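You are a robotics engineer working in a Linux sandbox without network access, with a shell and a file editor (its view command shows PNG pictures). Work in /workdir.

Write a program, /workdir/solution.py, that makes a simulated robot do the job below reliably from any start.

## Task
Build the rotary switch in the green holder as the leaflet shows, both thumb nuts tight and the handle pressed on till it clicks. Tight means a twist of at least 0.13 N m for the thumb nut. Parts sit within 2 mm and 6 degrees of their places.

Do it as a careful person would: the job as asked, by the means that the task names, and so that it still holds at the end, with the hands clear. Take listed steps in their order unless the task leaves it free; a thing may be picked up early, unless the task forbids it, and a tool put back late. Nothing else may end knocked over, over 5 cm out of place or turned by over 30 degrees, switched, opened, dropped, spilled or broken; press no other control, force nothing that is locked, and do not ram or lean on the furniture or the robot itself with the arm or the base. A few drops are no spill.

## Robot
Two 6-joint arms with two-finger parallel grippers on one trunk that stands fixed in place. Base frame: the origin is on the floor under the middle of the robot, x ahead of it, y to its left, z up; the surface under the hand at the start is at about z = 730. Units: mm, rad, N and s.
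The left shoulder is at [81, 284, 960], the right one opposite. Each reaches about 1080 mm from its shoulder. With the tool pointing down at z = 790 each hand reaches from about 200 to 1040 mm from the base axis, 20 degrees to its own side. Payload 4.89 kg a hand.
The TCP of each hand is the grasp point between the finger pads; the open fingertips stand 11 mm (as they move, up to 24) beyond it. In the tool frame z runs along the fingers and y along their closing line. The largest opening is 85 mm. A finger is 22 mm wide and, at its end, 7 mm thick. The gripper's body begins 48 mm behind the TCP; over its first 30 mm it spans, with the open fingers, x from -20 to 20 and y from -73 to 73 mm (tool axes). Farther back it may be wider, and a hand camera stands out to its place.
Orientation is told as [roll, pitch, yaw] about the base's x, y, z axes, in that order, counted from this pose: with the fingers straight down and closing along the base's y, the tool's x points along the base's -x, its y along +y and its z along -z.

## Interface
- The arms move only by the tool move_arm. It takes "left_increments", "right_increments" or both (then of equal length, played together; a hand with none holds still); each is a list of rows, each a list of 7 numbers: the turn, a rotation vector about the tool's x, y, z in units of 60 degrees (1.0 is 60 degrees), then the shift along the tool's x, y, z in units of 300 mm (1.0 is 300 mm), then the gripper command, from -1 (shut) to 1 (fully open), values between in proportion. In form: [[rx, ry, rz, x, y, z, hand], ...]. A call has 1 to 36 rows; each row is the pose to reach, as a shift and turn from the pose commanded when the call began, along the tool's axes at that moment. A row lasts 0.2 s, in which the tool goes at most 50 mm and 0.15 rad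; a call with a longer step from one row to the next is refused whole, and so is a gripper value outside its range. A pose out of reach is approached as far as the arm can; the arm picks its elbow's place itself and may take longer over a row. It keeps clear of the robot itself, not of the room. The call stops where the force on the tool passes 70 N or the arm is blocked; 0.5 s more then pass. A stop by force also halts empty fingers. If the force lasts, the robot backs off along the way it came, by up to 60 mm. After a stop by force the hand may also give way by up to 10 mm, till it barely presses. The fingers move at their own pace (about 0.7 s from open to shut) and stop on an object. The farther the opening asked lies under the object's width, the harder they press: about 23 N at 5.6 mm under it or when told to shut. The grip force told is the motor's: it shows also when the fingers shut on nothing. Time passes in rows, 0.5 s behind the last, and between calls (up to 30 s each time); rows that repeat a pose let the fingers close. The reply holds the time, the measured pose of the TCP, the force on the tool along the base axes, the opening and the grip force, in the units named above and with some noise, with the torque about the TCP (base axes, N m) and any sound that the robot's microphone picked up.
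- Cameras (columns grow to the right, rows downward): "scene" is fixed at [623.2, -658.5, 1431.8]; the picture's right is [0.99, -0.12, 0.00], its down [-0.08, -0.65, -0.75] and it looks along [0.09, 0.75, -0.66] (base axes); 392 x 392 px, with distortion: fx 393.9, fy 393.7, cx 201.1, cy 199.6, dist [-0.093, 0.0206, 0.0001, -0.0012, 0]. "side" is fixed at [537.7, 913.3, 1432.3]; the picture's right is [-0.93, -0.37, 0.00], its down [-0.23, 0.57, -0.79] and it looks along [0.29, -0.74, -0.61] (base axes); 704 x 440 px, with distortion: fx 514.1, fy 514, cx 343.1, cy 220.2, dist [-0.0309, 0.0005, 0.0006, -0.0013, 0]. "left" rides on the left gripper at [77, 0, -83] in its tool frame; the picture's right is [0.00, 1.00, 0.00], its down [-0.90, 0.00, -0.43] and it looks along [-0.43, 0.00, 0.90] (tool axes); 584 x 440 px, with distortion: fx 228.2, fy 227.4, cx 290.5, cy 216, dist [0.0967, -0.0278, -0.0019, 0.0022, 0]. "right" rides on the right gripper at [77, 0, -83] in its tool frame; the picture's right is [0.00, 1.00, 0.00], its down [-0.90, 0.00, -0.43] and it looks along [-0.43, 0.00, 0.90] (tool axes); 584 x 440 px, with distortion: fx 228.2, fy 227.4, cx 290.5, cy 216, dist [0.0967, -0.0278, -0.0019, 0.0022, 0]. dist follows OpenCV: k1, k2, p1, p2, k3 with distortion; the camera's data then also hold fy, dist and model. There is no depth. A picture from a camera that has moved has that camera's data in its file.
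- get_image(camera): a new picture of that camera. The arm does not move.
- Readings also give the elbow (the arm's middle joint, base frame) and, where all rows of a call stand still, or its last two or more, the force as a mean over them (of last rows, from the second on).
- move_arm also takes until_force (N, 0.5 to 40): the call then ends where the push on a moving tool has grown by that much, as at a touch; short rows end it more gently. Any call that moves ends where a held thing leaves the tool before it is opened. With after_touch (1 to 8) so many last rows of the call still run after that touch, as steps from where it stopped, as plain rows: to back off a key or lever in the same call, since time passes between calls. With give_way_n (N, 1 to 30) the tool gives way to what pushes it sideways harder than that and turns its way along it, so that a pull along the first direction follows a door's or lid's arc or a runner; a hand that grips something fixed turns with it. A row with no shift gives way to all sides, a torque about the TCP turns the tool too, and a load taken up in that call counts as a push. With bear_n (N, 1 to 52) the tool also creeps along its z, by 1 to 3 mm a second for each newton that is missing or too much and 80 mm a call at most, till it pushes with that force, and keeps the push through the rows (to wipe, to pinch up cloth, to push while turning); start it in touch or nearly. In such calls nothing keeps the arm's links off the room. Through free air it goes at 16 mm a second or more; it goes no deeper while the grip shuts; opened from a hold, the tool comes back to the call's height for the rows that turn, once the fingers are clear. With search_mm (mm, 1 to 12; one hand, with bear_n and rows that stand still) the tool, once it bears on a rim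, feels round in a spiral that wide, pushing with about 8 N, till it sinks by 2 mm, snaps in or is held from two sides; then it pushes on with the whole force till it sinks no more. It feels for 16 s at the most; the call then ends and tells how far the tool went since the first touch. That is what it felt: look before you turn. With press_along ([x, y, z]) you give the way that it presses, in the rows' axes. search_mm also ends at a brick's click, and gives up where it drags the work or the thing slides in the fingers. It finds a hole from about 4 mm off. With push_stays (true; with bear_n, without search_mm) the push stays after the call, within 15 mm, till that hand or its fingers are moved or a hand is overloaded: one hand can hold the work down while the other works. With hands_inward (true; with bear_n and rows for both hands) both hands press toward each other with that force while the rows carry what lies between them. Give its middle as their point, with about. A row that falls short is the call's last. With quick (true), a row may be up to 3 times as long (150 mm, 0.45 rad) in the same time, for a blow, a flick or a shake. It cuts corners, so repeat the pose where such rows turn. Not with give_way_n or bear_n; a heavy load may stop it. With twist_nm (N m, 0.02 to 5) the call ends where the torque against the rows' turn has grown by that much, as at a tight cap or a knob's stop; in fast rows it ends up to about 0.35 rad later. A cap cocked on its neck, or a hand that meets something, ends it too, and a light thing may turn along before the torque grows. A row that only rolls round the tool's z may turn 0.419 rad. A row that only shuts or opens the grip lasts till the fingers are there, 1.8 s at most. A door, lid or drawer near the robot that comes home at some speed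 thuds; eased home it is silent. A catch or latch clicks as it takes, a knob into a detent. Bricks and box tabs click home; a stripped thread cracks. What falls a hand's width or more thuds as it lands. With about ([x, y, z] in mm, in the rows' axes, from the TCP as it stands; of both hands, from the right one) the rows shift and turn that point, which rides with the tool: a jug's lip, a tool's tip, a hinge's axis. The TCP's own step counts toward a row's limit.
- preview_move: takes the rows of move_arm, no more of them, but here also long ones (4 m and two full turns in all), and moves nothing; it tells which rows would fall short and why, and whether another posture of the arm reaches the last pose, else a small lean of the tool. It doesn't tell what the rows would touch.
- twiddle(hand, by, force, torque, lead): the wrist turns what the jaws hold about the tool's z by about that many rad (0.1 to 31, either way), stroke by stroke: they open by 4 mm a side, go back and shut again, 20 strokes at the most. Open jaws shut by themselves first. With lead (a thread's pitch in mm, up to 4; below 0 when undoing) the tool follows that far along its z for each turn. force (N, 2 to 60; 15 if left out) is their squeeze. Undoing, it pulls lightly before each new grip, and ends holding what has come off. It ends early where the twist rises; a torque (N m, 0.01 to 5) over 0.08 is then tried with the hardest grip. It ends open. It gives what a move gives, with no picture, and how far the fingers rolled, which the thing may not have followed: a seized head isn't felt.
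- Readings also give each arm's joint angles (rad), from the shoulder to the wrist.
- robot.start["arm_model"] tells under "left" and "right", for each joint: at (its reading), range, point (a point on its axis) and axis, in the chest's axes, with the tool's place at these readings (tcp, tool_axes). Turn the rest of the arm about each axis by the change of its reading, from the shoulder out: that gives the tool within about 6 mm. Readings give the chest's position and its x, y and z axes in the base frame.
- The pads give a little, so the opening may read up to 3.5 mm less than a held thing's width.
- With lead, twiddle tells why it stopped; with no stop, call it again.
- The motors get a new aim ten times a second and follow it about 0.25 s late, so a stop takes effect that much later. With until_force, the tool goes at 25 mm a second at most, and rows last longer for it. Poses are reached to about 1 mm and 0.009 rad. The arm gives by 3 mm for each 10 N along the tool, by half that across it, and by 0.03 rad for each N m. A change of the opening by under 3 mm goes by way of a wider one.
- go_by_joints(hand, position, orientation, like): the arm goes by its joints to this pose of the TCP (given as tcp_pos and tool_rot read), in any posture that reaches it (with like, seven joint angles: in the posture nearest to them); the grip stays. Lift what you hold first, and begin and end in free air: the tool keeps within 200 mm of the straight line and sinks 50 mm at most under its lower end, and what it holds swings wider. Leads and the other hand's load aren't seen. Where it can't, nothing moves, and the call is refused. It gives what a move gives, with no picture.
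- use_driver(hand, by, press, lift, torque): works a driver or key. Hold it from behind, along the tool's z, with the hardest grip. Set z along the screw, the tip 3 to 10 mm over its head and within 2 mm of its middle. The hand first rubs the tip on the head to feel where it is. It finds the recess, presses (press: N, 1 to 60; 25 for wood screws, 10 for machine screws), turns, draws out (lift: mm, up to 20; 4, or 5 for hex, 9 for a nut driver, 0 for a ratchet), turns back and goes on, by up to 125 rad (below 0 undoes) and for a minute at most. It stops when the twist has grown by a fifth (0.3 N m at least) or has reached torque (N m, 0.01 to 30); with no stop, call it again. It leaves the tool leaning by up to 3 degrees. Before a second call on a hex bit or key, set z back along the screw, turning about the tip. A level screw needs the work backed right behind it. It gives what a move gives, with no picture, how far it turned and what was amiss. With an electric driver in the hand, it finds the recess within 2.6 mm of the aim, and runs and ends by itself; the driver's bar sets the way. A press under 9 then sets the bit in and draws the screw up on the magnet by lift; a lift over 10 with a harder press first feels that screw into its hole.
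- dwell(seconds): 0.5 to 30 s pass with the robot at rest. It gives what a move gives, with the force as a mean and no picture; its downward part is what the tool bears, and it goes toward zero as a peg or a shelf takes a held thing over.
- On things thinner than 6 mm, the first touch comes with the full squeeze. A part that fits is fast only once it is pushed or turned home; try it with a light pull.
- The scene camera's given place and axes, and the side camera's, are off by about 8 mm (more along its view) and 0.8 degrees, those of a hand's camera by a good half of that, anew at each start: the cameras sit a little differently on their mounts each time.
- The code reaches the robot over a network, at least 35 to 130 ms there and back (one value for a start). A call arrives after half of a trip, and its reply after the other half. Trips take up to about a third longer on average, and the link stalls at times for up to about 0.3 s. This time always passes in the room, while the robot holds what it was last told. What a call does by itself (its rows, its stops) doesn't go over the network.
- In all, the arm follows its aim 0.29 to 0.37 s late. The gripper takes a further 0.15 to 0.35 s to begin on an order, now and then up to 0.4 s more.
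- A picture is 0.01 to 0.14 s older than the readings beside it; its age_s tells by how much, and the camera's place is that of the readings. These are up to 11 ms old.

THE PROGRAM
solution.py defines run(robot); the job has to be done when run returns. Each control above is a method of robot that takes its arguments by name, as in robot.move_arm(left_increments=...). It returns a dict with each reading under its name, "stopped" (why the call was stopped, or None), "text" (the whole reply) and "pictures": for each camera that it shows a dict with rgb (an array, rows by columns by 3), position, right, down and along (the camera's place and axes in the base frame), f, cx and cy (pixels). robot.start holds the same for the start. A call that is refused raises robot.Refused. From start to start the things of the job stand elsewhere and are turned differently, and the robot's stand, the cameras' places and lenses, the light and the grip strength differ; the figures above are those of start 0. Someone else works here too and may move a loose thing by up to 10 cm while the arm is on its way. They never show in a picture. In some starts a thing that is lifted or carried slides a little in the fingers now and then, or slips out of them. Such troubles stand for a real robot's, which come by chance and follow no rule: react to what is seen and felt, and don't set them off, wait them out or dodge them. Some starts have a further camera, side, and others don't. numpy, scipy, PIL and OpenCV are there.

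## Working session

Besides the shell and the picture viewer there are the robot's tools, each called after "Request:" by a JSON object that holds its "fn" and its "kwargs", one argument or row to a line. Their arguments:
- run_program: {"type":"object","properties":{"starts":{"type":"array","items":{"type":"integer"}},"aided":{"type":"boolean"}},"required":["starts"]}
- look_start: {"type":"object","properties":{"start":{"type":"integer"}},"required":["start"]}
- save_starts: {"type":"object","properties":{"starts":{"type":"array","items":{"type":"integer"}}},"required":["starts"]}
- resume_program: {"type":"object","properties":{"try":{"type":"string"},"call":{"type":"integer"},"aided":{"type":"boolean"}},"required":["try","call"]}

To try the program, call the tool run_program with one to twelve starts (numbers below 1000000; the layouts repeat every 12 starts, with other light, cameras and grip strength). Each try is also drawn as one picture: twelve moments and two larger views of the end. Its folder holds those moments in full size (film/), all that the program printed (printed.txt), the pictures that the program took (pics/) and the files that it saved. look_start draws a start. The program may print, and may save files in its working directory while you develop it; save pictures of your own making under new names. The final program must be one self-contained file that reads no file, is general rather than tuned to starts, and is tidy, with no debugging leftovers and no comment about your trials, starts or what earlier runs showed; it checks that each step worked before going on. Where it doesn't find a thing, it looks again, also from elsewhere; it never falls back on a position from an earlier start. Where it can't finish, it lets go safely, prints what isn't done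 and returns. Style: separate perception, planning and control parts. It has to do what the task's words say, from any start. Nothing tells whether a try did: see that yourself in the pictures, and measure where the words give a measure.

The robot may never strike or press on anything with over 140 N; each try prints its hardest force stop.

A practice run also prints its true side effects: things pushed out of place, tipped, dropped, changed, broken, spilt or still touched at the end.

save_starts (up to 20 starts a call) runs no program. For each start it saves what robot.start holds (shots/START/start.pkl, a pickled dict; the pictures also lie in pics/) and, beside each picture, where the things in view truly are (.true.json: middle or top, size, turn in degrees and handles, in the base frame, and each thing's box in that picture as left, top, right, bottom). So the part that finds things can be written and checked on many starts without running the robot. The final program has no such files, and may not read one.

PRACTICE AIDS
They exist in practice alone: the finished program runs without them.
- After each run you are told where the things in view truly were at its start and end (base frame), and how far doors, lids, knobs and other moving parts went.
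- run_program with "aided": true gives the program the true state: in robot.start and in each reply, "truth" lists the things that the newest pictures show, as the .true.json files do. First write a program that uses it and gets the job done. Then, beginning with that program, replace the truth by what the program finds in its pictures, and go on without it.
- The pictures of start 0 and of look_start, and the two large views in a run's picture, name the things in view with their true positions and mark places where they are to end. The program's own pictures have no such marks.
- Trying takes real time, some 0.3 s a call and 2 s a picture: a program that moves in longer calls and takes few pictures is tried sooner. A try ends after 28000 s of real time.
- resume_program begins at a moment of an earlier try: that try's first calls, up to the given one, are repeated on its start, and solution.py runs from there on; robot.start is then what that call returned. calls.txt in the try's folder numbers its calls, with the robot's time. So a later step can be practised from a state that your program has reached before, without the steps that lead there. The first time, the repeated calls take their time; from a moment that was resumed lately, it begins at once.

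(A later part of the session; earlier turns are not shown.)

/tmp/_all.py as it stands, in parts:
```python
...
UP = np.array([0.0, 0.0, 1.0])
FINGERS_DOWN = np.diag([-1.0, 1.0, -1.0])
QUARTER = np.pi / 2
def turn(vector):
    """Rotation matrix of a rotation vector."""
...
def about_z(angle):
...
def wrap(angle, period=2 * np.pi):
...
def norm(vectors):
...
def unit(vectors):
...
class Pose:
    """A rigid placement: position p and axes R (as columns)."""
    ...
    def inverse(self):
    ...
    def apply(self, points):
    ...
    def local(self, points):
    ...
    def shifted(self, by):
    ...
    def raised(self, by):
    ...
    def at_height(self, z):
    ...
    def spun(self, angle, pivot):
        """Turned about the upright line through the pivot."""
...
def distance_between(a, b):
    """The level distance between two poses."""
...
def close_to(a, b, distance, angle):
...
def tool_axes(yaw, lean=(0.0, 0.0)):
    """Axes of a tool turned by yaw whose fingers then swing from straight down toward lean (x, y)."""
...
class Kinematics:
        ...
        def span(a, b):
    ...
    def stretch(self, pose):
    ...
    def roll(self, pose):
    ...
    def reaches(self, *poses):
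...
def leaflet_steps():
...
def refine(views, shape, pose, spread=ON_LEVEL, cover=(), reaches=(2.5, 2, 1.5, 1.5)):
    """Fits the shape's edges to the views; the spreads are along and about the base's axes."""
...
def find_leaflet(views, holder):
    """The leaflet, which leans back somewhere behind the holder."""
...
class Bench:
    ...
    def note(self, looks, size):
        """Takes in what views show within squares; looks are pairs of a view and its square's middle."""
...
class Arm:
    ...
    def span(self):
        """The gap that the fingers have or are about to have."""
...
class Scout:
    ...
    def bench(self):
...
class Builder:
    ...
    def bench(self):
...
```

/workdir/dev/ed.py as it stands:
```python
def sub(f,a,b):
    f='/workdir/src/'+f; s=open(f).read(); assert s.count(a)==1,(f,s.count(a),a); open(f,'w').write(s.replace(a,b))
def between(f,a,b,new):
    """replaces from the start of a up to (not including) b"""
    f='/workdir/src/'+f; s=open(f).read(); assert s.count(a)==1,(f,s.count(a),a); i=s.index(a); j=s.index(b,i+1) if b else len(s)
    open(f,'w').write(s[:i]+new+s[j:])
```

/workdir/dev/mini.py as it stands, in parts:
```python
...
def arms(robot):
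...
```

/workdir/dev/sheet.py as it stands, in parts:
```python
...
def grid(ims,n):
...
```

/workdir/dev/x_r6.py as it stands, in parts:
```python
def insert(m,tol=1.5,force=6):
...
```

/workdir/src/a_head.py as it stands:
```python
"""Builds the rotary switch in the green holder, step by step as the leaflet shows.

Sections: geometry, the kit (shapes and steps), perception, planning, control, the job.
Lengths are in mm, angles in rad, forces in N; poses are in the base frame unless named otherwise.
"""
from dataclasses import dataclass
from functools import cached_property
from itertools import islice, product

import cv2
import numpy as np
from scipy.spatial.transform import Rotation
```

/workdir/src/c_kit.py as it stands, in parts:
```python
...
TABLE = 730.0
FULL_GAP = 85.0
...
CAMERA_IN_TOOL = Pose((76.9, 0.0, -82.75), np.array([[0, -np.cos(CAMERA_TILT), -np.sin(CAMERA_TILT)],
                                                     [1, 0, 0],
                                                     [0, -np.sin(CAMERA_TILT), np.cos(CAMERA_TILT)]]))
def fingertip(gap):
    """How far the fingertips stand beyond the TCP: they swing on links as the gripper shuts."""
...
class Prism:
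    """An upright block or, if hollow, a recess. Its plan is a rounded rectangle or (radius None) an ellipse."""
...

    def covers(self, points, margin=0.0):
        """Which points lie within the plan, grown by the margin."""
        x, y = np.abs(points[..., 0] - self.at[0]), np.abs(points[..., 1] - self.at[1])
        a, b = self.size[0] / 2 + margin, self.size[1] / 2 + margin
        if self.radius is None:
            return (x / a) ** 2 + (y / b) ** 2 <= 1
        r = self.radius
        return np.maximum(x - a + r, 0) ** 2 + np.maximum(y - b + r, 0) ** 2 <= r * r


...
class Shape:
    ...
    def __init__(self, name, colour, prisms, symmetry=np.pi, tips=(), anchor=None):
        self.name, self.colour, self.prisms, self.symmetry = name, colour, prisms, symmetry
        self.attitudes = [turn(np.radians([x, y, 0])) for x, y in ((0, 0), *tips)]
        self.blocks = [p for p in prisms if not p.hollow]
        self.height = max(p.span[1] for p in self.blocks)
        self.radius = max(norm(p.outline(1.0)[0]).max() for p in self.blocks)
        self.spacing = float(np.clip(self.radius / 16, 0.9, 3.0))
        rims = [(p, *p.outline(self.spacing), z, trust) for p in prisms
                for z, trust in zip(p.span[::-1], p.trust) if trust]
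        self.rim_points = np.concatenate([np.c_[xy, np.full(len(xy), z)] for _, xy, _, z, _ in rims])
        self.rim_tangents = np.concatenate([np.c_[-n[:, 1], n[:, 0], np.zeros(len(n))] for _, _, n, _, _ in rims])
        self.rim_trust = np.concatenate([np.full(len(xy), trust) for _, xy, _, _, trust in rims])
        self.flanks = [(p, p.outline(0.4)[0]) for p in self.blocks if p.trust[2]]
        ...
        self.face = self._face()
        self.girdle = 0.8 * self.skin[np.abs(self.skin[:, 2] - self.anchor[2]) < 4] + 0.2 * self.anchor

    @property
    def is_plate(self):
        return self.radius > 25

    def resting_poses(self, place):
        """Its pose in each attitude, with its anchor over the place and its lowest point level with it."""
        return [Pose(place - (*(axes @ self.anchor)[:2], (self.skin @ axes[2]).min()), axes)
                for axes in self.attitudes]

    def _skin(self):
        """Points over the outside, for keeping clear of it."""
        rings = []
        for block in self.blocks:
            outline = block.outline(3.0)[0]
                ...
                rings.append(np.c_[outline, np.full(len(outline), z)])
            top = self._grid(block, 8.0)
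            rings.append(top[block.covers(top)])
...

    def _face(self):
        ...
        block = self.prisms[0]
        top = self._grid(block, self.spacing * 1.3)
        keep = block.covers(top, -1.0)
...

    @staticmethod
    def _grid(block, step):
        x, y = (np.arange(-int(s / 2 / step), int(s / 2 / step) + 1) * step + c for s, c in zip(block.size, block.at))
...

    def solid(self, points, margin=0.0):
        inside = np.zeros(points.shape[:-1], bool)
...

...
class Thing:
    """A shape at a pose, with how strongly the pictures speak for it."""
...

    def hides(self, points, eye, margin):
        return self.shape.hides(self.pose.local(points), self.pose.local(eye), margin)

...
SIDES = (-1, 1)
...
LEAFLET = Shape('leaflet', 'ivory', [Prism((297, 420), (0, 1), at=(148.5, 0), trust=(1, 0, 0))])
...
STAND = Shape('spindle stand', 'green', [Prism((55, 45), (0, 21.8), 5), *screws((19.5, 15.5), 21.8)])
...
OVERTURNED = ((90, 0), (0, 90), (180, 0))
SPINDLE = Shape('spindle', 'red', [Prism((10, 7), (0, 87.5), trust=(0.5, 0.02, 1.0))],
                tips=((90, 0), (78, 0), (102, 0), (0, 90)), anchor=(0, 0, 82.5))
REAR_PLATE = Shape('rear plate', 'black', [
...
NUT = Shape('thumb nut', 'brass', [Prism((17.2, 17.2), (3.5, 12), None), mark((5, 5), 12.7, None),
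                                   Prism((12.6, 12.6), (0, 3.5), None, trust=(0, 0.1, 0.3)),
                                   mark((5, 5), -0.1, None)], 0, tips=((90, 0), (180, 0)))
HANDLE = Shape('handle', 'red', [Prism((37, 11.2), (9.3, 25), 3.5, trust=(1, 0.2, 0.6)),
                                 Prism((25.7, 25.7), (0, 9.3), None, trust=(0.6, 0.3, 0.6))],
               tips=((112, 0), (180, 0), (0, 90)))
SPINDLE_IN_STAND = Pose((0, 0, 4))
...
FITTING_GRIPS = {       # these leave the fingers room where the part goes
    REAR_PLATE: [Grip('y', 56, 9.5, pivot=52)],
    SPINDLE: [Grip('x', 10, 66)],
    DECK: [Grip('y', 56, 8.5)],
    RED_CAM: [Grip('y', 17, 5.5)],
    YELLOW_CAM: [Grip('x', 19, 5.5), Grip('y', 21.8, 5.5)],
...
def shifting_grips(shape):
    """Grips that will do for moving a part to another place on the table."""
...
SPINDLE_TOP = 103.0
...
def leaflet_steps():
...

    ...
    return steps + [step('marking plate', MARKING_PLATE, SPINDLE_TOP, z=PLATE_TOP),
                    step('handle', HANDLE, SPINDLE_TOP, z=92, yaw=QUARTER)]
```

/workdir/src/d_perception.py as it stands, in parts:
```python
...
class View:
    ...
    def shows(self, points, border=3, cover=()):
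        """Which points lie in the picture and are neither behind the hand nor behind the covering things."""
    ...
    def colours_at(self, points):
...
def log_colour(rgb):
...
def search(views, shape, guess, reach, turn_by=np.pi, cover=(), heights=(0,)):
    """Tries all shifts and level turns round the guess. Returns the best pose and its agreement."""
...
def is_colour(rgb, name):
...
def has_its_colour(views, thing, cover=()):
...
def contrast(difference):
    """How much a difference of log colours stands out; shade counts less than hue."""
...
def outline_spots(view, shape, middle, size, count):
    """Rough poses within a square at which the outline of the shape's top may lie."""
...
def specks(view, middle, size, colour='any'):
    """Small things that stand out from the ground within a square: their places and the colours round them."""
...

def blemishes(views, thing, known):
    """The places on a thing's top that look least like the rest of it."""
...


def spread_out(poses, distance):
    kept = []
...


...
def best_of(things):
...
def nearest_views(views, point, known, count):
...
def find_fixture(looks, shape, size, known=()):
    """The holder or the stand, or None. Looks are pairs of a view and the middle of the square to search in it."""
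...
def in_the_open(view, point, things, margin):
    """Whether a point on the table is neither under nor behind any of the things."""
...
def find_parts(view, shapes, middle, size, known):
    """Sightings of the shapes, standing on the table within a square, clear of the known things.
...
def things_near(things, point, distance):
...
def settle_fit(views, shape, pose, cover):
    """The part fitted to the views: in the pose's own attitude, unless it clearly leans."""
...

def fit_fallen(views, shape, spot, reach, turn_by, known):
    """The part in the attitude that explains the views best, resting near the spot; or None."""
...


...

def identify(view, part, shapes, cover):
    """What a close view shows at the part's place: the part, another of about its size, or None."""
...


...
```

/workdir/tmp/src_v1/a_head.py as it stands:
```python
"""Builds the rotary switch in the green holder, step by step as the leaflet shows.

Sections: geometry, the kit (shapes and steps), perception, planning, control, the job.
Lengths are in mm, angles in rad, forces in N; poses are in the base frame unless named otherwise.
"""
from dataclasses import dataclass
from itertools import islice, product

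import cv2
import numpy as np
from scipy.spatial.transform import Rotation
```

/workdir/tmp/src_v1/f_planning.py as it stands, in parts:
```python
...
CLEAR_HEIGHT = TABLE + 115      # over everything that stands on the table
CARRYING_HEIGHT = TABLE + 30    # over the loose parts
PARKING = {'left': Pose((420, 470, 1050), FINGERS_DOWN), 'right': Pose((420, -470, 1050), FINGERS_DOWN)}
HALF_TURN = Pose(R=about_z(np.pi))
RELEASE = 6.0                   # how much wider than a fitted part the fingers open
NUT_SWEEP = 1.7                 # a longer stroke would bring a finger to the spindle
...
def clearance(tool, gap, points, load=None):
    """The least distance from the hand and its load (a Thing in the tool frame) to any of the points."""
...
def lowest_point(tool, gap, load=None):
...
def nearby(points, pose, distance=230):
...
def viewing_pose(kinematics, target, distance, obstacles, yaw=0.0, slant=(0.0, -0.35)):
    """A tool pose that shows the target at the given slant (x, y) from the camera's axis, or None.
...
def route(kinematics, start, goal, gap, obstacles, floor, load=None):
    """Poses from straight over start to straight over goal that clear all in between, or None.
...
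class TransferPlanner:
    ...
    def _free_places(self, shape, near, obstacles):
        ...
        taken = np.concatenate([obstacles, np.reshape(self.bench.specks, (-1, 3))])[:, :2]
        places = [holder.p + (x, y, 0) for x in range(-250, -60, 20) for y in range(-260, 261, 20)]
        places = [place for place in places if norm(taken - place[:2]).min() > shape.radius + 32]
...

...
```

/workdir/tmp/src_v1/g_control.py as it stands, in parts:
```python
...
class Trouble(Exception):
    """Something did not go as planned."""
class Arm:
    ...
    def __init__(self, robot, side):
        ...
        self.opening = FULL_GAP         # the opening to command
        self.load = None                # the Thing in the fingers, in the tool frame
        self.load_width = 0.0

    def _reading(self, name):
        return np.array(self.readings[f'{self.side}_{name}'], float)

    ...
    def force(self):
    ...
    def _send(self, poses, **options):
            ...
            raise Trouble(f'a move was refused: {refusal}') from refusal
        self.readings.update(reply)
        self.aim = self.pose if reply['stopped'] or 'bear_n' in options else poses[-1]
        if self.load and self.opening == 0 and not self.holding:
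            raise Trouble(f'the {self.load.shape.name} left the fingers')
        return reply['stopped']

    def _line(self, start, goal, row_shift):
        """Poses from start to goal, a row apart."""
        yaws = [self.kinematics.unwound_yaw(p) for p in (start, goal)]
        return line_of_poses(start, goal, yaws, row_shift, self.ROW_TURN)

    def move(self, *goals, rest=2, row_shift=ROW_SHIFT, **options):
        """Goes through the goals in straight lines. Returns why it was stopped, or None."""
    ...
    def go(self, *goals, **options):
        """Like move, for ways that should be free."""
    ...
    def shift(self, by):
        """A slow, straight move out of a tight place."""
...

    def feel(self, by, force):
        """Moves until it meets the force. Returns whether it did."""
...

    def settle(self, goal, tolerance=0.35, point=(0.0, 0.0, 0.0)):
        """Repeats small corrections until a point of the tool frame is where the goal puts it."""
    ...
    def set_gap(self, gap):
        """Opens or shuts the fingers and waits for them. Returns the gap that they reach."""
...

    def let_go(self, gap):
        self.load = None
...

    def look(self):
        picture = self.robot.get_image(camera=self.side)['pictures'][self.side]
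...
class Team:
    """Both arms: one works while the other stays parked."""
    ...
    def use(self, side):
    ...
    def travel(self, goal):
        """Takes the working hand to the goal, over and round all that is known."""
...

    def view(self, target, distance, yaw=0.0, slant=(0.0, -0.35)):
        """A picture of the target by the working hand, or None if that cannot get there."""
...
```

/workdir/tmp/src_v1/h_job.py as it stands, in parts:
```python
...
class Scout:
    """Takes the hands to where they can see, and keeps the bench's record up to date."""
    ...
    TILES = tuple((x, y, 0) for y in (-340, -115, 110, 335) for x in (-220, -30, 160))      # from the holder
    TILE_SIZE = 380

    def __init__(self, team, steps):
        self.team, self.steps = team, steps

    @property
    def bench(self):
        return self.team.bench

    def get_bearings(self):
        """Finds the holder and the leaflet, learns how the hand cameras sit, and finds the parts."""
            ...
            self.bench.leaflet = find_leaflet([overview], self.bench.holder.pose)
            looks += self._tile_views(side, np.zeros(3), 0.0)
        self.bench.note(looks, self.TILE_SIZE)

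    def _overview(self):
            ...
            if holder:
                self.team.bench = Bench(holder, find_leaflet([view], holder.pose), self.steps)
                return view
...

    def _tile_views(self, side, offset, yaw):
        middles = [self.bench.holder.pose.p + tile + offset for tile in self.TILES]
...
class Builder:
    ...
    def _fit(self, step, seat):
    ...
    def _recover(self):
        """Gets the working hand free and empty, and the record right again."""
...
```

View /workdir/tmp/a.png

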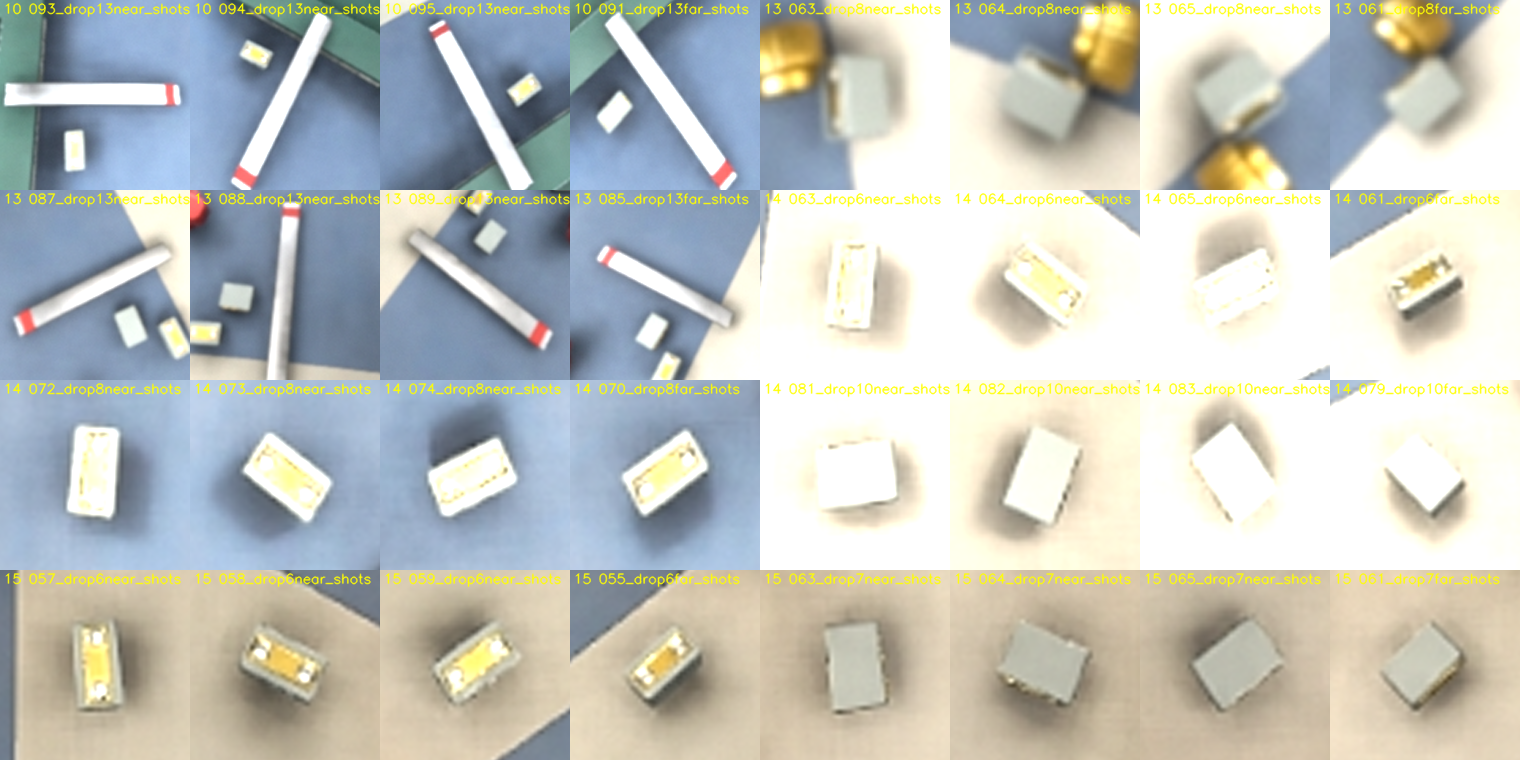

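```bash
cd /workdir/dev; python - <<'E'
from ed import *
sub('a_head.py',"from dataclasses import dataclass\n","import re\nfrom dataclasses import dataclass\n")
# kit
sub('c_kit.py',"        self.girdle = 0.8 * self.skin[np.abs(self.skin[:, 2] - self.anchor[2]) < 4] + 0.2 * self.anchor\n",
"        self.girdle = self.skin[np.abs(self.skin[:, 2] - self.anchor[2]) < 4] * (0.8, 0.8, 0) + self.anchor * UP\n")
sub('c_kit.py',"""[Prism((10, 7), (0, 87.5), trust=(0.5, 0.02, 1.0))],
""","""[Prism((10, 7), (0, 87.5), trust=(0.5, 0.02, 1.0)),
                                   Prism((10, 7), (80.3, 84.8), trust=(0.3, 0.3, 0.0))],
""")
sub('c_kit.py',"        a, b = self.size[0] / 2 + margin, self.size[1] / 2 + margin\n","        a, b = (max(size / 2 + margin, 0.01) for size in self.size)\n")
sub('c_kit.py',"top = self._grid(block, 8.0)","top = block.grid(8.0)")
sub('c_kit.py',"top = self._grid(block, self.spacing * 1.3)","top = block.grid(self.spacing * 1.3)")
between('c_kit.py',"    @staticmethod\n    def _grid","    def solid","")
sub('c_kit.py',"""            top = block.grid(8.0)
            rings.append(top[block.covers(top)])
""","""            rings.append(block.grid(8.0))
""")
sub('c_kit.py',"    def covers(self, points, margin=0.0):\n        \"\"\"Which points lie within the plan, grown",'''    def grid(self, step):
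        """Points over the top."""
        x, y = (np.arange(-int(s / 2 / step), int(s / 2 / step) + 1) * step + c for s, c in zip(self.size, self.at))
        points = np.array([(a, b, self.span[1]) for a, b in product(x, y)])
        return points[self.covers(points)]

    def covers(self, points, margin=0.0):
        """Which points lie within the plan, grown''')
sub('c_kit.py',"step('handle', HANDLE, SPINDLE_TOP, z=92, yaw=QUARTER)","step('handle', HANDLE, SPINDLE_TOP, z=93, yaw=QUARTER)")
sub('c_kit.py',"    def hides(self, points, eye, margin):\n        return self.shape.hides(",'''    @property
    def is_upright(self):
        """Whether it stands as the kit was laid out: on the table or, for the spindle, at the height of its stand."""
        level = TABLE + (SPINDLE_IN_STAND.p[2] if self.shape is SPINDLE else 0.0)
        return self.pose.tilt < 0.01 and abs(self.pose.p[2] - level) < 0.1

    def in_line_with(self, seat):
        """Whether it is in the seat or on the straight way down into it."""
        askew = wrap(self.pose.yaw - seat.yaw, self.shape.symmetry) if self.shape.symmetry else 0.0
        return distance_between(self.pose, seat) < 3.5 and self.pose.tilt < 0.3 and abs(askew) < 0.25

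    def hides(self, points, eye, margin):
        return self.shape.hides(''')
between('c_kit.py',"    @property\n    def stands_on_table","    @property\n    def is_upright","")
# perception
between('d_perception.py',"def blemishes(","def spread_out",'''def blemishes(views, thing, colour, known):
    """The places on a thing's top that differ most from the rest of it and have the given colour."""
    points = thing.pose.apply(thing.shape.prisms[0].grid(2.5))
    odd, seen = np.zeros((2, len(points)))
    for view in views:
        shown = view.shows(points, cover=[other for other in known if other is not thing])
        if shown.sum() > 20:
            rgb = view.colours_at(points[shown] + UP * 4)
            odd[shown] += contrast(log_colour(rgb) - log_colour(np.median(rgb, 0))) * is_colour(rgb, colour)
            seen[shown] += 1
    nearness = np.exp(-(norm(points[:, None, :2] - points[:, :2]) / 6) ** 2)
    odd = nearness @ odd / (nearness @ seen + 3)
    return spread_out([Pose(points[index]) for index in np.argsort(-odd) if odd[index] > 0.07], 14)[:4]


''')
between('d_perception.py',"def fit_fallen(","def identify(",'''def hangs_in_the_air(thing, known):
    """Whether a part is off the table, or long and aslant, with nothing near that could hold it so."""
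    aslant = thing.shape.size.max() > 40 and np.abs(thing.pose.R[2]).max() < 0.995
    return ((aslant or thing.footing[2] > TABLE + 1.5)
            and all(norm(thing.skin[::3, None] - other.skin).min() > 7 for other in known))


def fit_fallen(views, shape, spot, reach, turn_by, known, tries):
    """The part in the attitude that explains the views best, resting near the spot; or None."""
    cover, found = things_near(known, spot.p, 60), []
    heights = np.arange(-7.5, 7.6, 2.5) if spot.p[2] > TABLE + 0.1 else (0,)
    for guess in shape.resting_poses(spot.p):
        for quarter in range(4 if abs(guess.R[2, 2]) < 0.999 else 2):
            found.append(search(views, shape, guess.spun(spot.yaw + quarter * QUARTER, spot.p), reach, turn_by,
                                cover, heights))
    found.sort(key=lambda f: -f[1])
    things = [settle_fit(views, shape, pose, cover) for pose, score in found[:tries]
              if score > max(0.12, found[0][1] - 0.15)]
    return best_of(Thing(shape, thing.pose, thing.score - 0.12 * hangs_in_the_air(thing, cover))
                   for thing in things if has_its_colour(views, thing, cover))


def fit_again(views, thing, known):
    """A part of whose place and attitude there is a rough idea, as closer views show it; or None."""
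    shape, footing = thing.shape, thing.footing
    level_axis = thing.pose.R[:, np.abs(thing.pose.R[2, :2]).argmin()]
    yaw, turn_by = np.arctan2(level_axis[1], level_axis[0]), 0.2 if shape.size.max() > 40 else QUARTER / 2
    levels = [TABLE] + [footing[2]] * int(footing[2] > TABLE + 4)
    return best_of(fit_fallen(views, shape, Pose.upright(*footing[:2], level, yaw), 12, turn_by, known, 6)
                   for level in levels)


def find_in_place(views, shape, pose, rise, known):
    """The part where it belongs, or stuck up to rise above that."""
    cover = things_near(known, pose.p, 60)
    found = [search(views, shape, pose.raised(height), 2, 0.1, cover, (-2, 0, 2))
             for height in range(0, int(rise) + 3, 6)]
    return settle_fit(views, shape, max(found, key=lambda f: f[1])[0], cover)


def find_fallen(looks, shape, size, known):
    """Rough sightings of a part that may lie in any attitude, on the table or on one of the known things."""
    views, spots, found = [view for view, _ in looks], [], []
    for view, middle in looks:
        if shape.is_plate:
            seen = outline_spots(view, shape, middle, size, 4)
        else:
            seen = [Pose(place) for place, _ in specks(view, middle, size, shape.colour)]
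        spots += [spot for spot in seen if in_the_open(view, spot.p, known, -10 if shape.is_plate else 1)]
    for thing in known:
        if thing.shape.is_plate and thing.shape is not LEAFLET and not shape.is_plate:
            spots += blemishes(nearest_views(views, thing.middle, (), 4), thing, shape.colour,
                               things_near(known, thing.pose.p, 60))
    for spot in spread_out(spots, 9):
        near = nearest_views(views, spot.p + UP * 10, things_near(known, spot.p, 60), 3)
        if near:
            found.append(fit_fallen(near, shape, spot, 6 if shape is SPINDLE else 11,
                                    0.12 if shape.is_plate else QUARTER / 2, known, 3))
    return without_repeats(filter(None, found))


''')
E
cat > /workdir/src/e_bench.py <<'E'


def overlap(a, b):
    """Whether two things could not both be where they were seen."""
    return bool(distance_between(a.pose, b.pose) < a.shape.radius + b.shape.radius + 2
                and (a.covers(b.skin, 1.0).any() or b.covers(a.skin, 1.0).any()))


class Bench:
    """What is known about the things on the table."""

    SIDE_LIMITS = (-580.0, 525.0)       # counted from the holder, the neighbours' tall things begin here
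    KIT_LIMITS = (-520.0, 430.0)        # and their small ones here

    def __init__(self, holder, leaflet):
        self.holder, self.leaflet = holder, leaflet
        self.stand = None
        self.loose = []
        self.fitted = []
        self.specks = []                # places of small things, known or not
        self.misses = []                # things that the fingers did not find where they were seen

    @property
    def settled(self):
        """The things that stay where they are."""
        return [thing for thing in (self.holder, self.stand, *self.fitted) if thing]

    @property
    def things(self):
        return [self.leaflet, *self.settled, *self.loose]

    def seat(self, step):
        return self.holder.pose @ step.seat

    def take_stock(self, looks, size, shapes):
        """Lists the kit as it is laid out. Looks are pairs of a view and the middle of a square to search in it."""
        self.stand = find_fixture(looks, STAND, size, [self.holder, self.leaflet])
        self.loose = [Thing(SPINDLE, self.stand.pose @ SPINDLE_IN_STAND)] if self.stand else []
        views, known, sightings = [view for view, _ in looks], self.things, []
        for view, middle in looks:
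            things, places = find_parts(view, set(shapes) - {SPINDLE}, middle, size, known)
            sightings += filter(self.may_be_ours, things)
            self.specks += places
        for thing in without_repeats(cross_check(views, thing, known) for thing in without_repeats(sightings)):
            wanted = sum(part.shape is thing.shape for part in self.loose) < shapes.count(thing.shape)
            if wanted and thing.score > 0.2 and not any(overlap(thing, other) for other in self.settled + self.loose):
                self.loose.append(thing)

    def may_be_ours(self, thing):
        side = thing.pose.p[1] - self.holder.pose.p[1]
        return thing.shape.is_plate or self.KIT_LIMITS[0] < side < self.KIT_LIMITS[1]

    def credit(self, thing):
        """The thing's score, less something for each time that the fingers have missed it there."""
        return thing.score - 0.12 * sum(miss.shape is thing.shape and norm(miss.middle - thing.middle) < 5
                                        for miss in self.misses)

    def remove(self, part):
        self.loose.remove(part)
        self.specks = [place for place in self.specks if not part.covers(place, 8.0)]

    def surroundings(self):
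        """Points on the leaflet, on the cheeks that prop it, and on the bounds toward the neighbours."""
        board = self.leaflet.skin
        rim = board[np.abs(self.leaflet.pose.local(board)[:, 1]) > 209][::8]
        cheeks = np.concatenate([rim - UP * drop for drop in range(12, 260, 12)])
        bounds = [(x, y, z) for x in range(-100, 400, 20) for y in self.SIDE_LIMITS for z in range(40, 340, 20)]
        return np.concatenate([board, cheeks[cheeks[:, 2] > TABLE], self.holder.pose.p + bounds])

    def obstacles(self, without=None):
        """Points on everything that the hand has to keep clear of."""
        things = [thing for thing in self.settled + self.loose if thing is not without]
        return np.concatenate([self.surroundings(), *(thing.skin for thing in things)])
E
python - <<'E'
import sys; sys.path.insert(0,'/workdir/dev')
from ed import *
between('f_planning.py',"def viewing_pose(","def route(",'''def viewing_pose(kinematics, target, distance, obstacles, yaw, slant, floor):
    """A tool pose that shows the target at the given slant (x, y) from the camera's axis, or None.

    Of the poses that are in reach and clear, it is the one nearest to upright and to the given yaw and distance.
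    """
    direction = CAMERA_IN_TOOL.R @ unit(np.array([*slant, 1.0]))
    outward = unit((target - kinematics.shoulder)[:2])
    options = sorted(product(np.arange(0, 0.8, 0.1), np.radians(np.arange(-180, 180, 20)), (0, 25, 50, 80)),
                     key=lambda o: 4 * o[0] + abs(o[1]) / 2 + o[2] / 120)
    for lean, change, farther in options:
        axes = tool_axes(yaw + change, outward * lean)
        pose = Pose(target - axes @ (CAMERA_IN_TOOL.p + direction * (distance + farther)), axes)
        pose = pose.raised(max(0.0, floor - lowest_point(pose, FULL_GAP)))
        if (kinematics.reaches(pose) and kinematics.stretch(pose) < 0.98
                and clearance(pose, FULL_GAP, obstacles) > 22):
            return pose
    return None


''')
between('f_planning.py',"@dataclass\nclass Pick:",None,'''@dataclass(eq=False)
class Hold:
    """The tool's pose in a part's frame, and the part's width between the fingers."""
    tool: Pose
    width: float
    cost: float


@dataclass
class Pick:
    """One way of taking a part."""
    side: str
    hold: Hold
    source: Pose        # the part, turned to the one of its like poses that the hold refers to
    opening: float
    cost: float


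@dataclass
class Transfer:
    """A part, its pick and where it then goes: to its seat (final) or to a handier place on the table."""
    part: Thing
    pick: Pick
    target: Pose
    final: bool


def like_poses(shape, pose):
    """The poses in which a part looks the same."""
    count = 2 if shape.symmetry else 12
    return [pose @ Pose(R=about_z(2 * np.pi * k / count)) for k in range(count)]


def regular_holds(grips, pitches):
    return [Hold(grip.hold(pitch), grip.width, 2 * rank + 15 * abs(pitch))
            for (rank, grip), pitch in product(enumerate(grips), pitches)]


def free_holds(part, askew):
    """Yields holds for a part however it lies: along its own level axes or, if askew, along any level line."""
    shape, axes, skin = part.shape, part.pose.R, part.skin
    if askew:
        lines = [about_z(angle)[:, 0] for angle in np.arange(0, np.pi, np.pi / 8)]
    else:
        lines = axes.T if shape.symmetry else [axes[:, 2], unit(np.cross(axes[:, 2], UP + (1e-3, 0, 0)))]
    anchor, floor, top = part.pose.apply(shape.anchor), skin[:, 2].min(), skin[:, 2].max()
    levels = [floor + 1.2, floor + 4, floor + 7] + [top - 20] * int(top - floor > 30)
    for line, sign, pitch in product(lines, SIDES, (0,) if askew else np.arange(-4, 5) * 0.2):
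        down = unit(line * line[2] - UP)
        frame = np.c_[np.cross(sign * line, down), sign * line, down]
        tool = frame @ turn((0, pitch, 0))
        for offset, level in product(range(-12, 13, 3), levels) if abs(line[2]) < 0.4 else ():
            tips = Pose(anchor + frame[:, 0] * offset, tool).at_height(level + 11 * abs(np.sin(pitch)))
            x, y, z = tips.local(skin).T
            depth = np.minimum(11 - np.abs(x), -z)
            between = y[depth > -1.5]
            if not len(between):
                continue
            width, centre = np.ptp(between), (between.min() + between.max()) / 2
            bite = min(depth[side * (y - centre) > width / 2 - 0.5].max() for side in SIDES)
            if bite > 2.8 and 5 < width < FULL_GAP - 7:
                pose = part.pose.inverse() @ tips @ Pose((0, centre, -fingertip(width)))
                yield Hold(pose, width, 2 * abs(pitch) + abs(offset) / 8 + max(6 - bite, 0) + (level - floor) / 10)


def release_pose(shape, hold):
    """How a held part is best let go over the origin, and what that costs.

    The hand pitches so that the part comes as near upright as it can (the spindle: flat) and has least to fall.
    """
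    in_hand, options = hold.tool.inverse(), []
    upright = np.clip(np.arctan2(in_hand.R[0, 2], -in_hand.R[2, 2]), -0.8, 0.8)
    for pitch in (upright, *np.arange(-4, 5) * 0.2):
        tool = Pose(R=FINGERS_DOWN @ turn((0, pitch, 0)))
        part = Thing(shape, tool @ in_hand)
        drop = max(part.footing[2] - lowest_point(tool, hold.width) + 0.5, 0.0)
        tilt = abs(part.pose.tilt - QUARTER) if shape is SPINDLE else part.pose.tilt
        pose = part.pose.shifted(UP * drop - part.footing)
        options.append((pose.spun(-pose.yaw if tilt < 0.1 else 0.0, np.zeros(3)), 12 * tilt + 0.6 * drop))
    return min(options, key=lambda option: option[1])


def hover_pose(shape, source, hold):
    """Where the hand waits and looks before it takes a part: drawn back along its fingers."""
    tool = source @ hold.tool
    depth = fingertip(hold.width) - hold.tool.local(shape.skin)[:, 2].min()
    return tool.shifted(-tool.R[:, 2] * (depth + 24))


def lift_height(shape):
    return 26.0 if shape is SPINDLE else 14.0


class TransferPlanner:
    """Chooses the arm and the hold for a part, and a stop on the table if no one hold does it all."""

    def __init__(self, kinematics, bench):
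        self.kinematics, self.bench = kinematics, bench
        self.busy_side = None

    def plan(self, steps, busy_side):
        """The next transfer toward the first of the steps; None if none of its parts can be taken."""
        self.busy_side = busy_side
        return next(filter(None, self._transfers(steps)), None)

    def resting_place(self, side, shape, hold, near):
        """Where and how a held part can be let go, or None."""
        obstacles, release = self.bench.obstacles(), release_pose(shape, hold)[0]
        return next((place @ release for place in self._free_places(shape, near, obstacles)
                     if self._can_put_down(side, place @ release, hold, obstacles)), None)

    def _transfers(self, steps):
        """Yields transfers, or None for those that cannot be done, the most pressing first."""
        step, loose = steps[0], self.bench.loose
        seatings = self._regular_seatings(step)
        parts = [part for part in loose if part.shape is step.shape]
        for part in parts:
            if part.in_line_with(self.bench.seat(step)):
                yield self._push_on(part, seatings)
        if step.shape is SPINDLE:
            yield from (self._to_seat_as_it_lies(part, step) for part in parts if not part.is_upright)
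        yield from (self._to_table(part) for part in loose if not part.is_upright)
        yield from (self._rescue(part, steps) for part in loose if part.is_upright)
        yield from (self._to_seat(part, seatings, self.bench.obstacles(part)) for part in parts if part.is_upright)
        yield from (self._to_table(part, seatings) for part in parts if part.is_upright)
        yield from (self._to_table(part, askew=True) for part in parts)
        for part in parts:
            yield from (self._to_table(other) for other in things_near(loose, part.middle, 25 + part.shape.radius)
                        if other is not part)

    def _strain(self, side, *poses):
        """A cost for poses near the arm's limits; None if one is beyond them or near the other hand."""
        kinematics = self.kinematics[side]
        other = next(pose for name, pose in PARKING.items() if name != side)
        if not kinematics.reaches(*poses) or min(distance_between(pose, other) for pose in poses) < 270:
            return None
        return max(100 * max(kinematics.stretch(pose) - 0.96, 0) + 0.2 * abs(kinematics.roll(pose)) for pose in poses)

    def _seatings(self, step, holds):
        """For each side and hold with which the part can be fitted: the cost and the seat."""
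        seat, seatings = self.bench.seat(step), {}
        obstacles = nearby(np.concatenate([self.bench.surroundings(), *(thing.skin for thing in self.bench.settled),
                                           *(part.skin for part in self.bench.loose if part.is_upright)]), seat)
        if step.shape is NUT:
            seat = seat @ Pose(R=about_z(NUT_SWEEP / 2))
        for hold, pose in product(holds, (seat, seat @ HALF_TURN)):
            tool = pose @ hold.tool
            way = [tool.raised(z) for z in np.linspace(0, step.waiting_height - step.seat.p[2] + 8, 8)]
            if step.shape is NUT:
                way.append(tool @ Pose(R=about_z(NUT_SWEEP)))
            if tool.R[2, 2] > -np.cos(0.85) or any(clearance(at, hold.width + extra, obstacles) < 0.5
                                                   for at in way for extra in (0, RELEASE)):
                continue
            for side in self.kinematics:
                strain = self._strain(side, *way)
                if strain is not None and strain < seatings.get((side, hold), (np.inf,))[0]:
                    seatings[side, hold] = strain, pose
        return seatings

    def _regular_seatings(self, step):
        most = {NUT: 0, SPINDLE: 7}.get(step.shape, 2)
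        return self._seatings(step, regular_holds(FITTING_GRIPS[step.shape], np.arange(-most, most + 1) / 10))

    def _picks(self, part, ways, obstacles, sources=None):
        """Yields the picks that are in reach and clear; ways are pairs of a side and a hold."""
        obstacles, own = nearby(obstacles, part.pose, 330), part.skin
        for (side, hold), source in product(ways, sources or like_poses(part.shape, part.pose)):
            tool, hover = source @ hold.tool, hover_pose(part.shape, source, hold)
            strain = self._strain(side, tool, hover, tool.raised(lift_height(part.shape) + 12))
            if strain is None or lowest_point(tool, hold.width) < TABLE + 1:
                continue
            way = [tool.shifted((hover.p - tool.p) * share) for share in (0.0, 0.3, 0.65, 1.0)]
            for extra in (22, 14, 8, 5):
                opening = min(hold.width + extra, FULL_GAP)
                room = min(clearance(pose, opening, obstacles) for pose in way)
                if room >= (3 if part.is_upright else 0.3) + extra / 8 and clearance(tool, opening, own) >= 1.5:
                    cost = strain + hold.cost + (22 - extra) / 8 + max(10 - room, 0) / 3
                    yield Pick(side, hold, source, opening, cost + 0.7 * (side != self.busy_side))
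                    break

    def _to_seat(self, part, seatings, obstacles, sources=None):
        options = [(pick, *seatings[pick.side, pick.hold]) for pick in self._picks(part, seatings, obstacles, sources)]
        if not options:
            return None
        pick, _, seat = min(options, key=lambda option: option[0].cost + option[1])
        return Transfer(part, pick, seat, True)

    def _to_seat_as_it_lies(self, part, step):
        return self._to_seat(part, self._seatings(step, free_holds(part, False)), self.bench.obstacles(part),
                             [part.pose])

    def _push_on(self, part, seatings):
        """A transfer that takes a part in line with its seat as if it had been brought there."""
        if not seatings:
            return None
        (side, hold), (_, seat) = min(seatings.items(), key=lambda item: item[0][1].cost + item[1][0])
        return Transfer(part, Pick(side, hold, Pose(part.pose.p, seat.R), hold.width + RELEASE, 0.0), seat, True)

    def _rescue(self, part, steps):
        """A transfer that takes a part away before the growing stack shuts it in; None if there is no need."""
        last = max((index for index, step in enumerate(steps) if step.shape is part.shape), default=0)
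        if last == 0 or part.shape is SPINDLE or distance_between(part.pose, self.bench.holder.pose) > 160:
            return None
        stack = [Thing(step.shape, self.bench.seat(step)) for step in steps[:last]]
        later = np.concatenate([self.bench.surroundings(), *(thing.skin for thing in self.bench.settled + stack)])
        if any(self._shifting_picks(part, later)):
            return None
        return self._to_table(part, self._regular_seatings(steps[last]), later)

    def _free_places(self, shape, near, obstacles):
        """Poses on the open table before the holder, the handiest first."""
        holder = self.bench.holder.pose
        taken = np.concatenate([obstacles, np.reshape(self.bench.specks, (-1, 3))])[:, :2]
        places = [holder.p + (x, y, 0) for x in range(-270, -60, 20) for y in range(-300, 301, 20)]
        room = [norm(taken - place[:2]).min() - (60 if shape is SPINDLE else shape.radius) for place in places]
        costs = [norm(place - near.p) + norm(place - holder.p) - 6 * min(free, 55) for place, free in zip(places, room)]
        return [Pose.upright(*places[index], holder.yaw + k * np.pi / 4) for index in np.argsort(costs)
                if room[index] > 20 for k in (0, 4, 2, 6, 1, 3, 5, 7)]

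    def _can_put_down(self, side, place, hold, obstacles):
        tool = place @ hold.tool
        strain = self._strain(side, tool, tool.raised(50), tool.shifted(-tool.R[:, 2] * 45))
        return strain is not None and strain < 2 and clearance(tool, min(hold.width + 14, FULL_GAP), obstacles) > 6

    def _shifting_picks(self, part, obstacles, askew=False):
        """Yields picks for moving a part on the table, the best first."""
        if part.pose.tilt < 0.35 and part.shape is not SPINDLE and not askew:
            holds = regular_holds(shifting_grips(part.shape), np.arange(-5, 6) * 0.16)
            yield from self._picks(part, [(side, hold) for hold in sorted(holds, key=lambda hold: hold.cost)
                                          for side in self.kinematics], obstacles)
        if askew or not part.is_upright:
            holds = [Hold(hold.tool, hold.width, hold.cost + release_pose(part.shape, hold)[1])
                     for hold in free_holds(part, askew)]
            yield from self._picks(part, [(side, hold) for hold in sorted(holds, key=lambda hold: hold.cost)
                                          for side in self.kinematics], obstacles, [part.pose])

    def _to_table(self, part, seatings=None, later=(), askew=False):
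        """A transfer to the open table; with seatings, to where the part can go on among the later obstacles."""
        if part.shape is SPINDLE and part.is_upright:
            return None
        obstacles = self.bench.obstacles(part)
        later = np.concatenate([obstacles, np.reshape(later, (-1, 3))])
        picks = sorted(islice(self._shifting_picks(part, obstacles, askew), 24), key=lambda pick: pick.cost)[:6]
        releases = [release_pose(part.shape, pick.hold)[0] for pick in picks]
        stops = ((pick, place @ release) for place in self._free_places(part.shape, part.pose, obstacles)
                 for pick, release in zip(picks, releases)
                 if self._can_put_down(pick.side, place @ release, pick.hold, obstacles))
        return next((Transfer(part, pick, place, False) for pick, place in islice(stops, 60)
                     if seatings is None or self._to_seat(Thing(part.shape, place), seatings, later)), None)
''')
E
```

```text
(no output)
```

```bash
cd /workdir/dev; python - <<'E'
from ed import *
sub('f_planning.py',"if self._can_put_down(side, place @ release, hold, obstacles)), None)","if self._can_put_down(side, Thing(shape, place @ release), hold, obstacles)), None)")
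sub('f_planning.py',"if self._can_put_down(pick.side, place @ release, pick.hold, obstacles))","if self._can_put_down(pick.side, Thing(part.shape, place @ release), pick.hold, obstacles))")
between('f_planning.py',"    def _can_put_down","    def _shifting_picks",'''    def _can_put_down(self, side, part, hold, obstacles):
        tool, load = part.pose @ hold.tool, Thing(part.shape, hold.tool.inverse())
        strain = self._strain(side, tool, tool.raised(50), tool.shifted(-tool.R[:, 2] * 45))
        return (strain is not None and strain < 2
                and clearance(tool, min(hold.width + 14, FULL_GAP), obstacles, load) > 6)

''')
sub('f_planning.py',"range(-270, -60, 20)","range(-250, -60, 20)")
sub('f_planning.py',"- (60 if shape is SPINDLE else shape.radius) for","- shape.radius for")

# control
between('g_control.py',"        self.load = None                # the Thing","    def _reading",'''        self.load = None                # the Thing in the fingers, in the tool frame
        self.load_width = 0.0
        self.clicked = False            # whether something has latched since the last grasp

''')
between('g_control.py',"    @property\n    def twist","    @property\n    def span","")
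between('g_control.py',"        self.readings.update(reply)\n","    def _line",'''        self.readings.update(reply)
        self.aim = self.pose if reply['stopped'] or {'bear_n', 'give_way_n'} & set(options) else poses[-1]
        self.clicked |= bool(re.search('heard:.*(snap|click)', reply['text']))
        if self.load and (self.gap < self.load_width - 4 or 'left the tool' in (reply['stopped'] or '')):
            lost, self.load = self.load, None
            raise Trouble(f'the {lost.shape.name} left the fingers')
        return reply['stopped']

''')
between('g_control.py',"    def feel(","    def settle",'''    def draw_up(self, by):
        """Lifts something off what guides it, giving way sideways so as not to take that along."""
        self.go(self.aim.raised(by), row_shift=6.0, give_way_n=2)

    def feel(self, by, force):
        """Moves until it meets the force. Returns whether it did."""
        return bool(self.move(self.aim.shifted(by), until_force=force))

''')
between('g_control.py',"    def let_go(","    def look(",'''    def grasp(self, shape, place, width):
        """Shuts the fingers on a part that is expected at this place in the tool frame."""
        if not max(width - 3.5, 3.0) < self.set_gap(0) < width + 2:
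            raise Trouble(f'the fingers shut to {self.gap} mm on the {shape.name}')
        self.load, self.load_width, self.clicked = Thing(shape, place), width, False

    def let_go(self, gap):
        self.load = None
        self.set_gap(min(gap, FULL_GAP))

''')
between('g_control.py',"    def view(",None,'''    def view(self, target, distance, yaw=0.0, slant=(0.0, -0.35), floor=CLEAR_HEIGHT):
        """A picture of the target by the working hand, or None if that cannot get there."""
        pose = viewing_pose(self.arm.kinematics, target, distance, self.obstacles, yaw, slant, floor)
        if pose is None:
            return None
        self.arm.opening = FULL_GAP
        self.travel(pose)
        return self.arm.look()

    def turn_to(self, place):
        """Changes hands if the place lies well on the other one's side. Returns the arm's heading toward it."""
        if abs(place[1]) > 130:
            self.use('left' if place[1] > 0 else 'right')
        return self.arm.kinematics.heading(Pose(place, FINGERS_DOWN))
''')

# job
sub('h_job.py',"""    TILE_SIZE = 380

    def __init__(self, team, steps):
        self.team, self.steps = team, steps
""","""    TILE_SIZE = 380
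    SURE = 0.56             # a close sighting that scores more than this ends a search

    def __init__(self, team):
        self.team = team
        self.surveys = 0
""")
sub('h_job.py',"def get_bearings(self):","def get_bearings(self, shapes):")
sub('h_job.py',"""            looks += self._tile_views(side, np.zeros(3), 0.0)
        self.bench.note(looks, self.TILE_SIZE)
""","""            looks += self._tile_views(np.zeros(3), 0.0)
        self.bench.take_stock(looks, self.TILE_SIZE, shapes)
        while len(self.bench.loose) < len(shapes) and self.surveys < 2:
            looks += self._survey()
            self.bench.take_stock(looks, self.TILE_SIZE, shapes)
        if not self.bench.stand:
            raise Trouble('the stand with the spindle is not in sight')
""")
sub('h_job.py',"find_leaflet([view], holder.pose), self.steps)","find_leaflet([view], holder.pose))")
between('h_job.py',"    def _tile_views(",None,'''    def _tile_views(self, offset, yaw):
        middles = [self.bench.holder.pose.p + tile + offset for tile in self.TILES]
        looks = [(self.team.view(middle, 240, yaw), middle) for middle in middles
                 if (middle[1] > 0) == (self.team.arm.side == 'left')]
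        return [look for look in looks if look[0]]

    def _survey(self):
        """Looks over the whole table, from other places each time."""
        self.surveys += 1
        looks = []
        for side in sorted(PARKING, key=lambda name: name != self.team.arm.side):
            self.team.use(side)
            looks += self._tile_views(about_z(2.0 * self.surveys) @ (50, 0, 0), 1.2 * (-1) ** self.surveys)
        return looks

    def _look_round(self, place):
        """Looks down on the table from four points round a place."""
        middle = np.array([*place[:2], TABLE])
        heading = self.team.turn_to(middle)
        views = [self.team.view(middle + offset, 250, heading + yaw)
                 for offset, yaw in (((-65, 0, 0), -0.9), ((0, -75, 0), -0.3), ((55, 0, 0), 0.3), ((0, 75, 0), 0.9))]
        return [(view, middle) for view in views if view]

    def look_at(self, part):
        """An upright part as the hand sees it from where it hovers; None if it is no longer there."""
        view, bench = self.team.arm.look(), self.bench
        if part.shape is SPINDLE:
            stand = refine([view], STAND, part.pose @ SPINDLE_IN_STAND.inverse(), cover=[part])
            return Thing(SPINDLE, stand.pose @ SPINDLE_IN_STAND) if stand.score > 0.3 else part
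        return identify(view, part, [other.shape for other in bench.loose], bench.settled)

    def examine(self, thing, step):
        """Looks at a supposed part from close by and from all sides. Returns it as it really lies, or None."""
        bench, known, heading = self.bench, self.bench.things, self.team.turn_to(thing.middle)
        bench.loose.append(thing)
        try:
            views = [self.team.view(thing.middle, 150 + thing.shape.size.max(), heading + yaw, (0.0, 0.2),
                                    CARRYING_HEIGHT + 7) for yaw in (-2.3, -0.8, 0.8, 2.3)]
        finally:
            bench.loose.remove(thing)
        views = list(filter(None, views))
        if not views:
            return None
        seen = [fit_again(views, thing, known), *(part for part in self._in_berths(views, thing.shape, step, known)
                                                  if norm(part.middle - thing.middle) < 25)]
        return best_of(Thing(part.shape, part.pose, bench.credit(part)) for part in seen if part)

    def _in_berths(self, views, shape, step, known):
        """How the part would lie if it had dropped toward its seat or, for the spindle, back into its stand."""
        parts = []
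        if shape is step.shape:
            seat = self.bench.holder.pose @ step.end
            parts.append(find_in_place(views, shape, seat, TABLE + step.entry - seat.p[2], known))
        if shape is SPINDLE:
            berth = self.bench.stand.pose @ SPINDLE_IN_STAND
            part = find_in_place(views, shape, berth, 0, known)
            parts.append(Thing(shape, berth, part.score) if part.in_line_with(berth) else part)
        return parts

    def search(self, shape, place, step):
        """Looks for a part round a place, then round the holder, then everywhere. Lists it if it is found."""
        bench, best, tried = self.bench, None, []
        for look, enough in ((lambda: self._look_round(place), self.SURE),
                             (lambda: self._look_round(bench.holder.pose.p), 0.45), (self._survey, 0.36)):
            looks = look()
            sightings = [*find_fallen(looks, shape, 340, bench.things),
                         *self._in_berths([view for view, _ in looks], shape, step, bench.things)]
            sightings = [thing for thing in sightings if thing.score > 0.25 and bench.may_be_ours(thing)
                         and all(norm(thing.middle - other.middle) > 6 for other in tried)]
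            sightings.sort(key=lambda thing: min(norm(thing.middle - place), 200) / 2000 - bench.credit(thing))
            for thing in sightings[:3]:
                tried.append(thing)
                best = best_of([best, self.examine(thing, step)])
                if best and best.score > self.SURE:
                    break
            if best and best.score > enough:
                return bench.loose.append(best)
        print(f'No {shape.name} in sight.')

    def follow(self, thing, step):
        """Finds out where and how a part has come to rest that was let go in this pose."""
        seen = self.examine(Thing(thing.shape, thing.pose.raised(TABLE - thing.footing[2])), step)
        if seen and seen.score > self.SURE - 0.06:
            self.bench.loose.append(seen)
        else:
            self.search(thing.shape, thing.middle, step)


class Builder:
    """Does the leaflet's steps, one after the other."""

    ROUNDS_PER_STEP = 20
    SEATED = 1.8            # a part that ends higher over its seat than this is not in it
    LIGHT_GRIP = 13.5       # on a nut this opening slips long before the thread can come to harm
    STROKE_GAP = 24.0
    NUT_TWIST = 0.2

    def __init__(self, robot):
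        self.team = Team(robot)
        self.scout = Scout(self.team)
        self.to_do = leaflet_steps()
        self.planner = None
        self.unlisted = None        # the shape of the part at hand, while the bench has no place for it

    @property
    def arm(self):
        return self.team.arm

    @property
    def bench(self):
        return self.team.bench

    @property
    def step(self):
        return self.to_do[0]

    def build(self):
        self.scout.get_bearings([step.shape for step in self.to_do])
        self.planner = TransferPlanner({side: arm.kinematics for side, arm in self.team.arms.items()}, self.bench)
        while self.to_do:
            self._do_step()
            self.to_do.pop(0)

    def _do_step(self):
        troubled = False
        for _ in range(self.ROUNDS_PER_STEP):
            try:
                if troubled:
                    self._recover()
                troubled = False
                if self._advance():
                    return
            except Trouble as trouble:
                print(f'{self.step.name}: {trouble}')
                troubled = True
        raise Trouble(f'the {self.step.name} could not be fitted')

    def _advance(self):
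        """Moves one part, or looks for one. Returns whether the step is done."""
        transfer = self.planner.plan(self.to_do, self.arm.side)
        if not transfer:
            self._look_again()
            return False
        if not self._take(transfer.part, transfer.pick):
            return False
        if not (transfer.final and transfer.part.in_line_with(transfer.target)):
            self.arm.shift(UP * lift_height(transfer.part.shape))
        if transfer.final:
            self._fit(transfer.target)
        else:
            self._put_down(transfer.target, transfer.part.is_upright)
        return transfer.final

    def _look_again(self):
        """Renews what is known of the step's part, when none can be taken."""
        place = self.bench.holder.pose.p
        for part in [part for part in self.bench.loose if part.shape is self.step.shape][:1]:
            self.bench.remove(part)
            place = part.middle
        self.scout.search(self.step.shape, place, self.step)

    def _take(self, part, pick):
        """Grasps the part. Returns False, with the record put right, if it is not where it was."""
        arm, shape, hold, source = self.team.use(pick.side), part.shape, pick.hold, pick.source
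        arm.opening = pick.opening
        self.team.travel(hover_pose(shape, source, hold))
        seen = self.scout.look_at(Thing(shape, source)) if part.is_upright else Thing(shape, source)
        self.bench.remove(part)
        if not seen:
            self.scout.search(shape, part.middle, self.step)
            return False
        if seen.shape is not shape or not close_to(seen.pose, source, 3.0, 0.12):
            self.bench.loose.insert(0, seen)
            return False
        self.unlisted, tool = shape, seen.pose @ hold.tool
        self.bench.misses.append(part)
        arm.settle(hover_pose(shape, seen.pose, hold), 1.0)
        if arm.feel(tool.p - arm.pose.p, 6):
            if norm(arm.pose.p - tool.p) > 3:
                raise Trouble(f'the fingers met something beside the {shape.name}')
            arm.settle(tool.at_height(max(tool.p[2], arm.pose.p[2] + 0.5)), 0.5)
        else:
            arm.settle(tool, 0.5)
        arm.grasp(shape, hold.tool.inverse().shifted(arm.pose.local(tool.p) * (1, 0, 1)), hold.width)
        self.bench.misses.pop()
        return True

    def _put_down(self, place, sure):
        """Sets the held part on the table. Unless its hold is sure, it is looked at afterwards."""
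        arm = self.arm
        part, tool = Thing(arm.load.shape, place), place @ arm.load.pose.inverse()
        margin = 16 if sure else 26
        self.team.travel(tool.raised(margin))
        if not arm.feel(UP * -(margin + 12), 4):
            raise Trouble(f'the {part.shape.name} does not reach the table')
        sure = sure and abs(arm.pose.p[2] - tool.p[2]) < 4
        arm.shift(UP * 0.7)
        arm.let_go(arm.load_width + 14)
        arm.shift(hover_pose(part.shape, place, Hold(arm.load_hold.tool, 0, 0)).p - tool.p)
        if sure:
            self.bench.loose.insert(0, part)
        else:
            self.scout.follow(part, self.step)
        self.unlisted = None

''')
E
```

```text
(no output)
```

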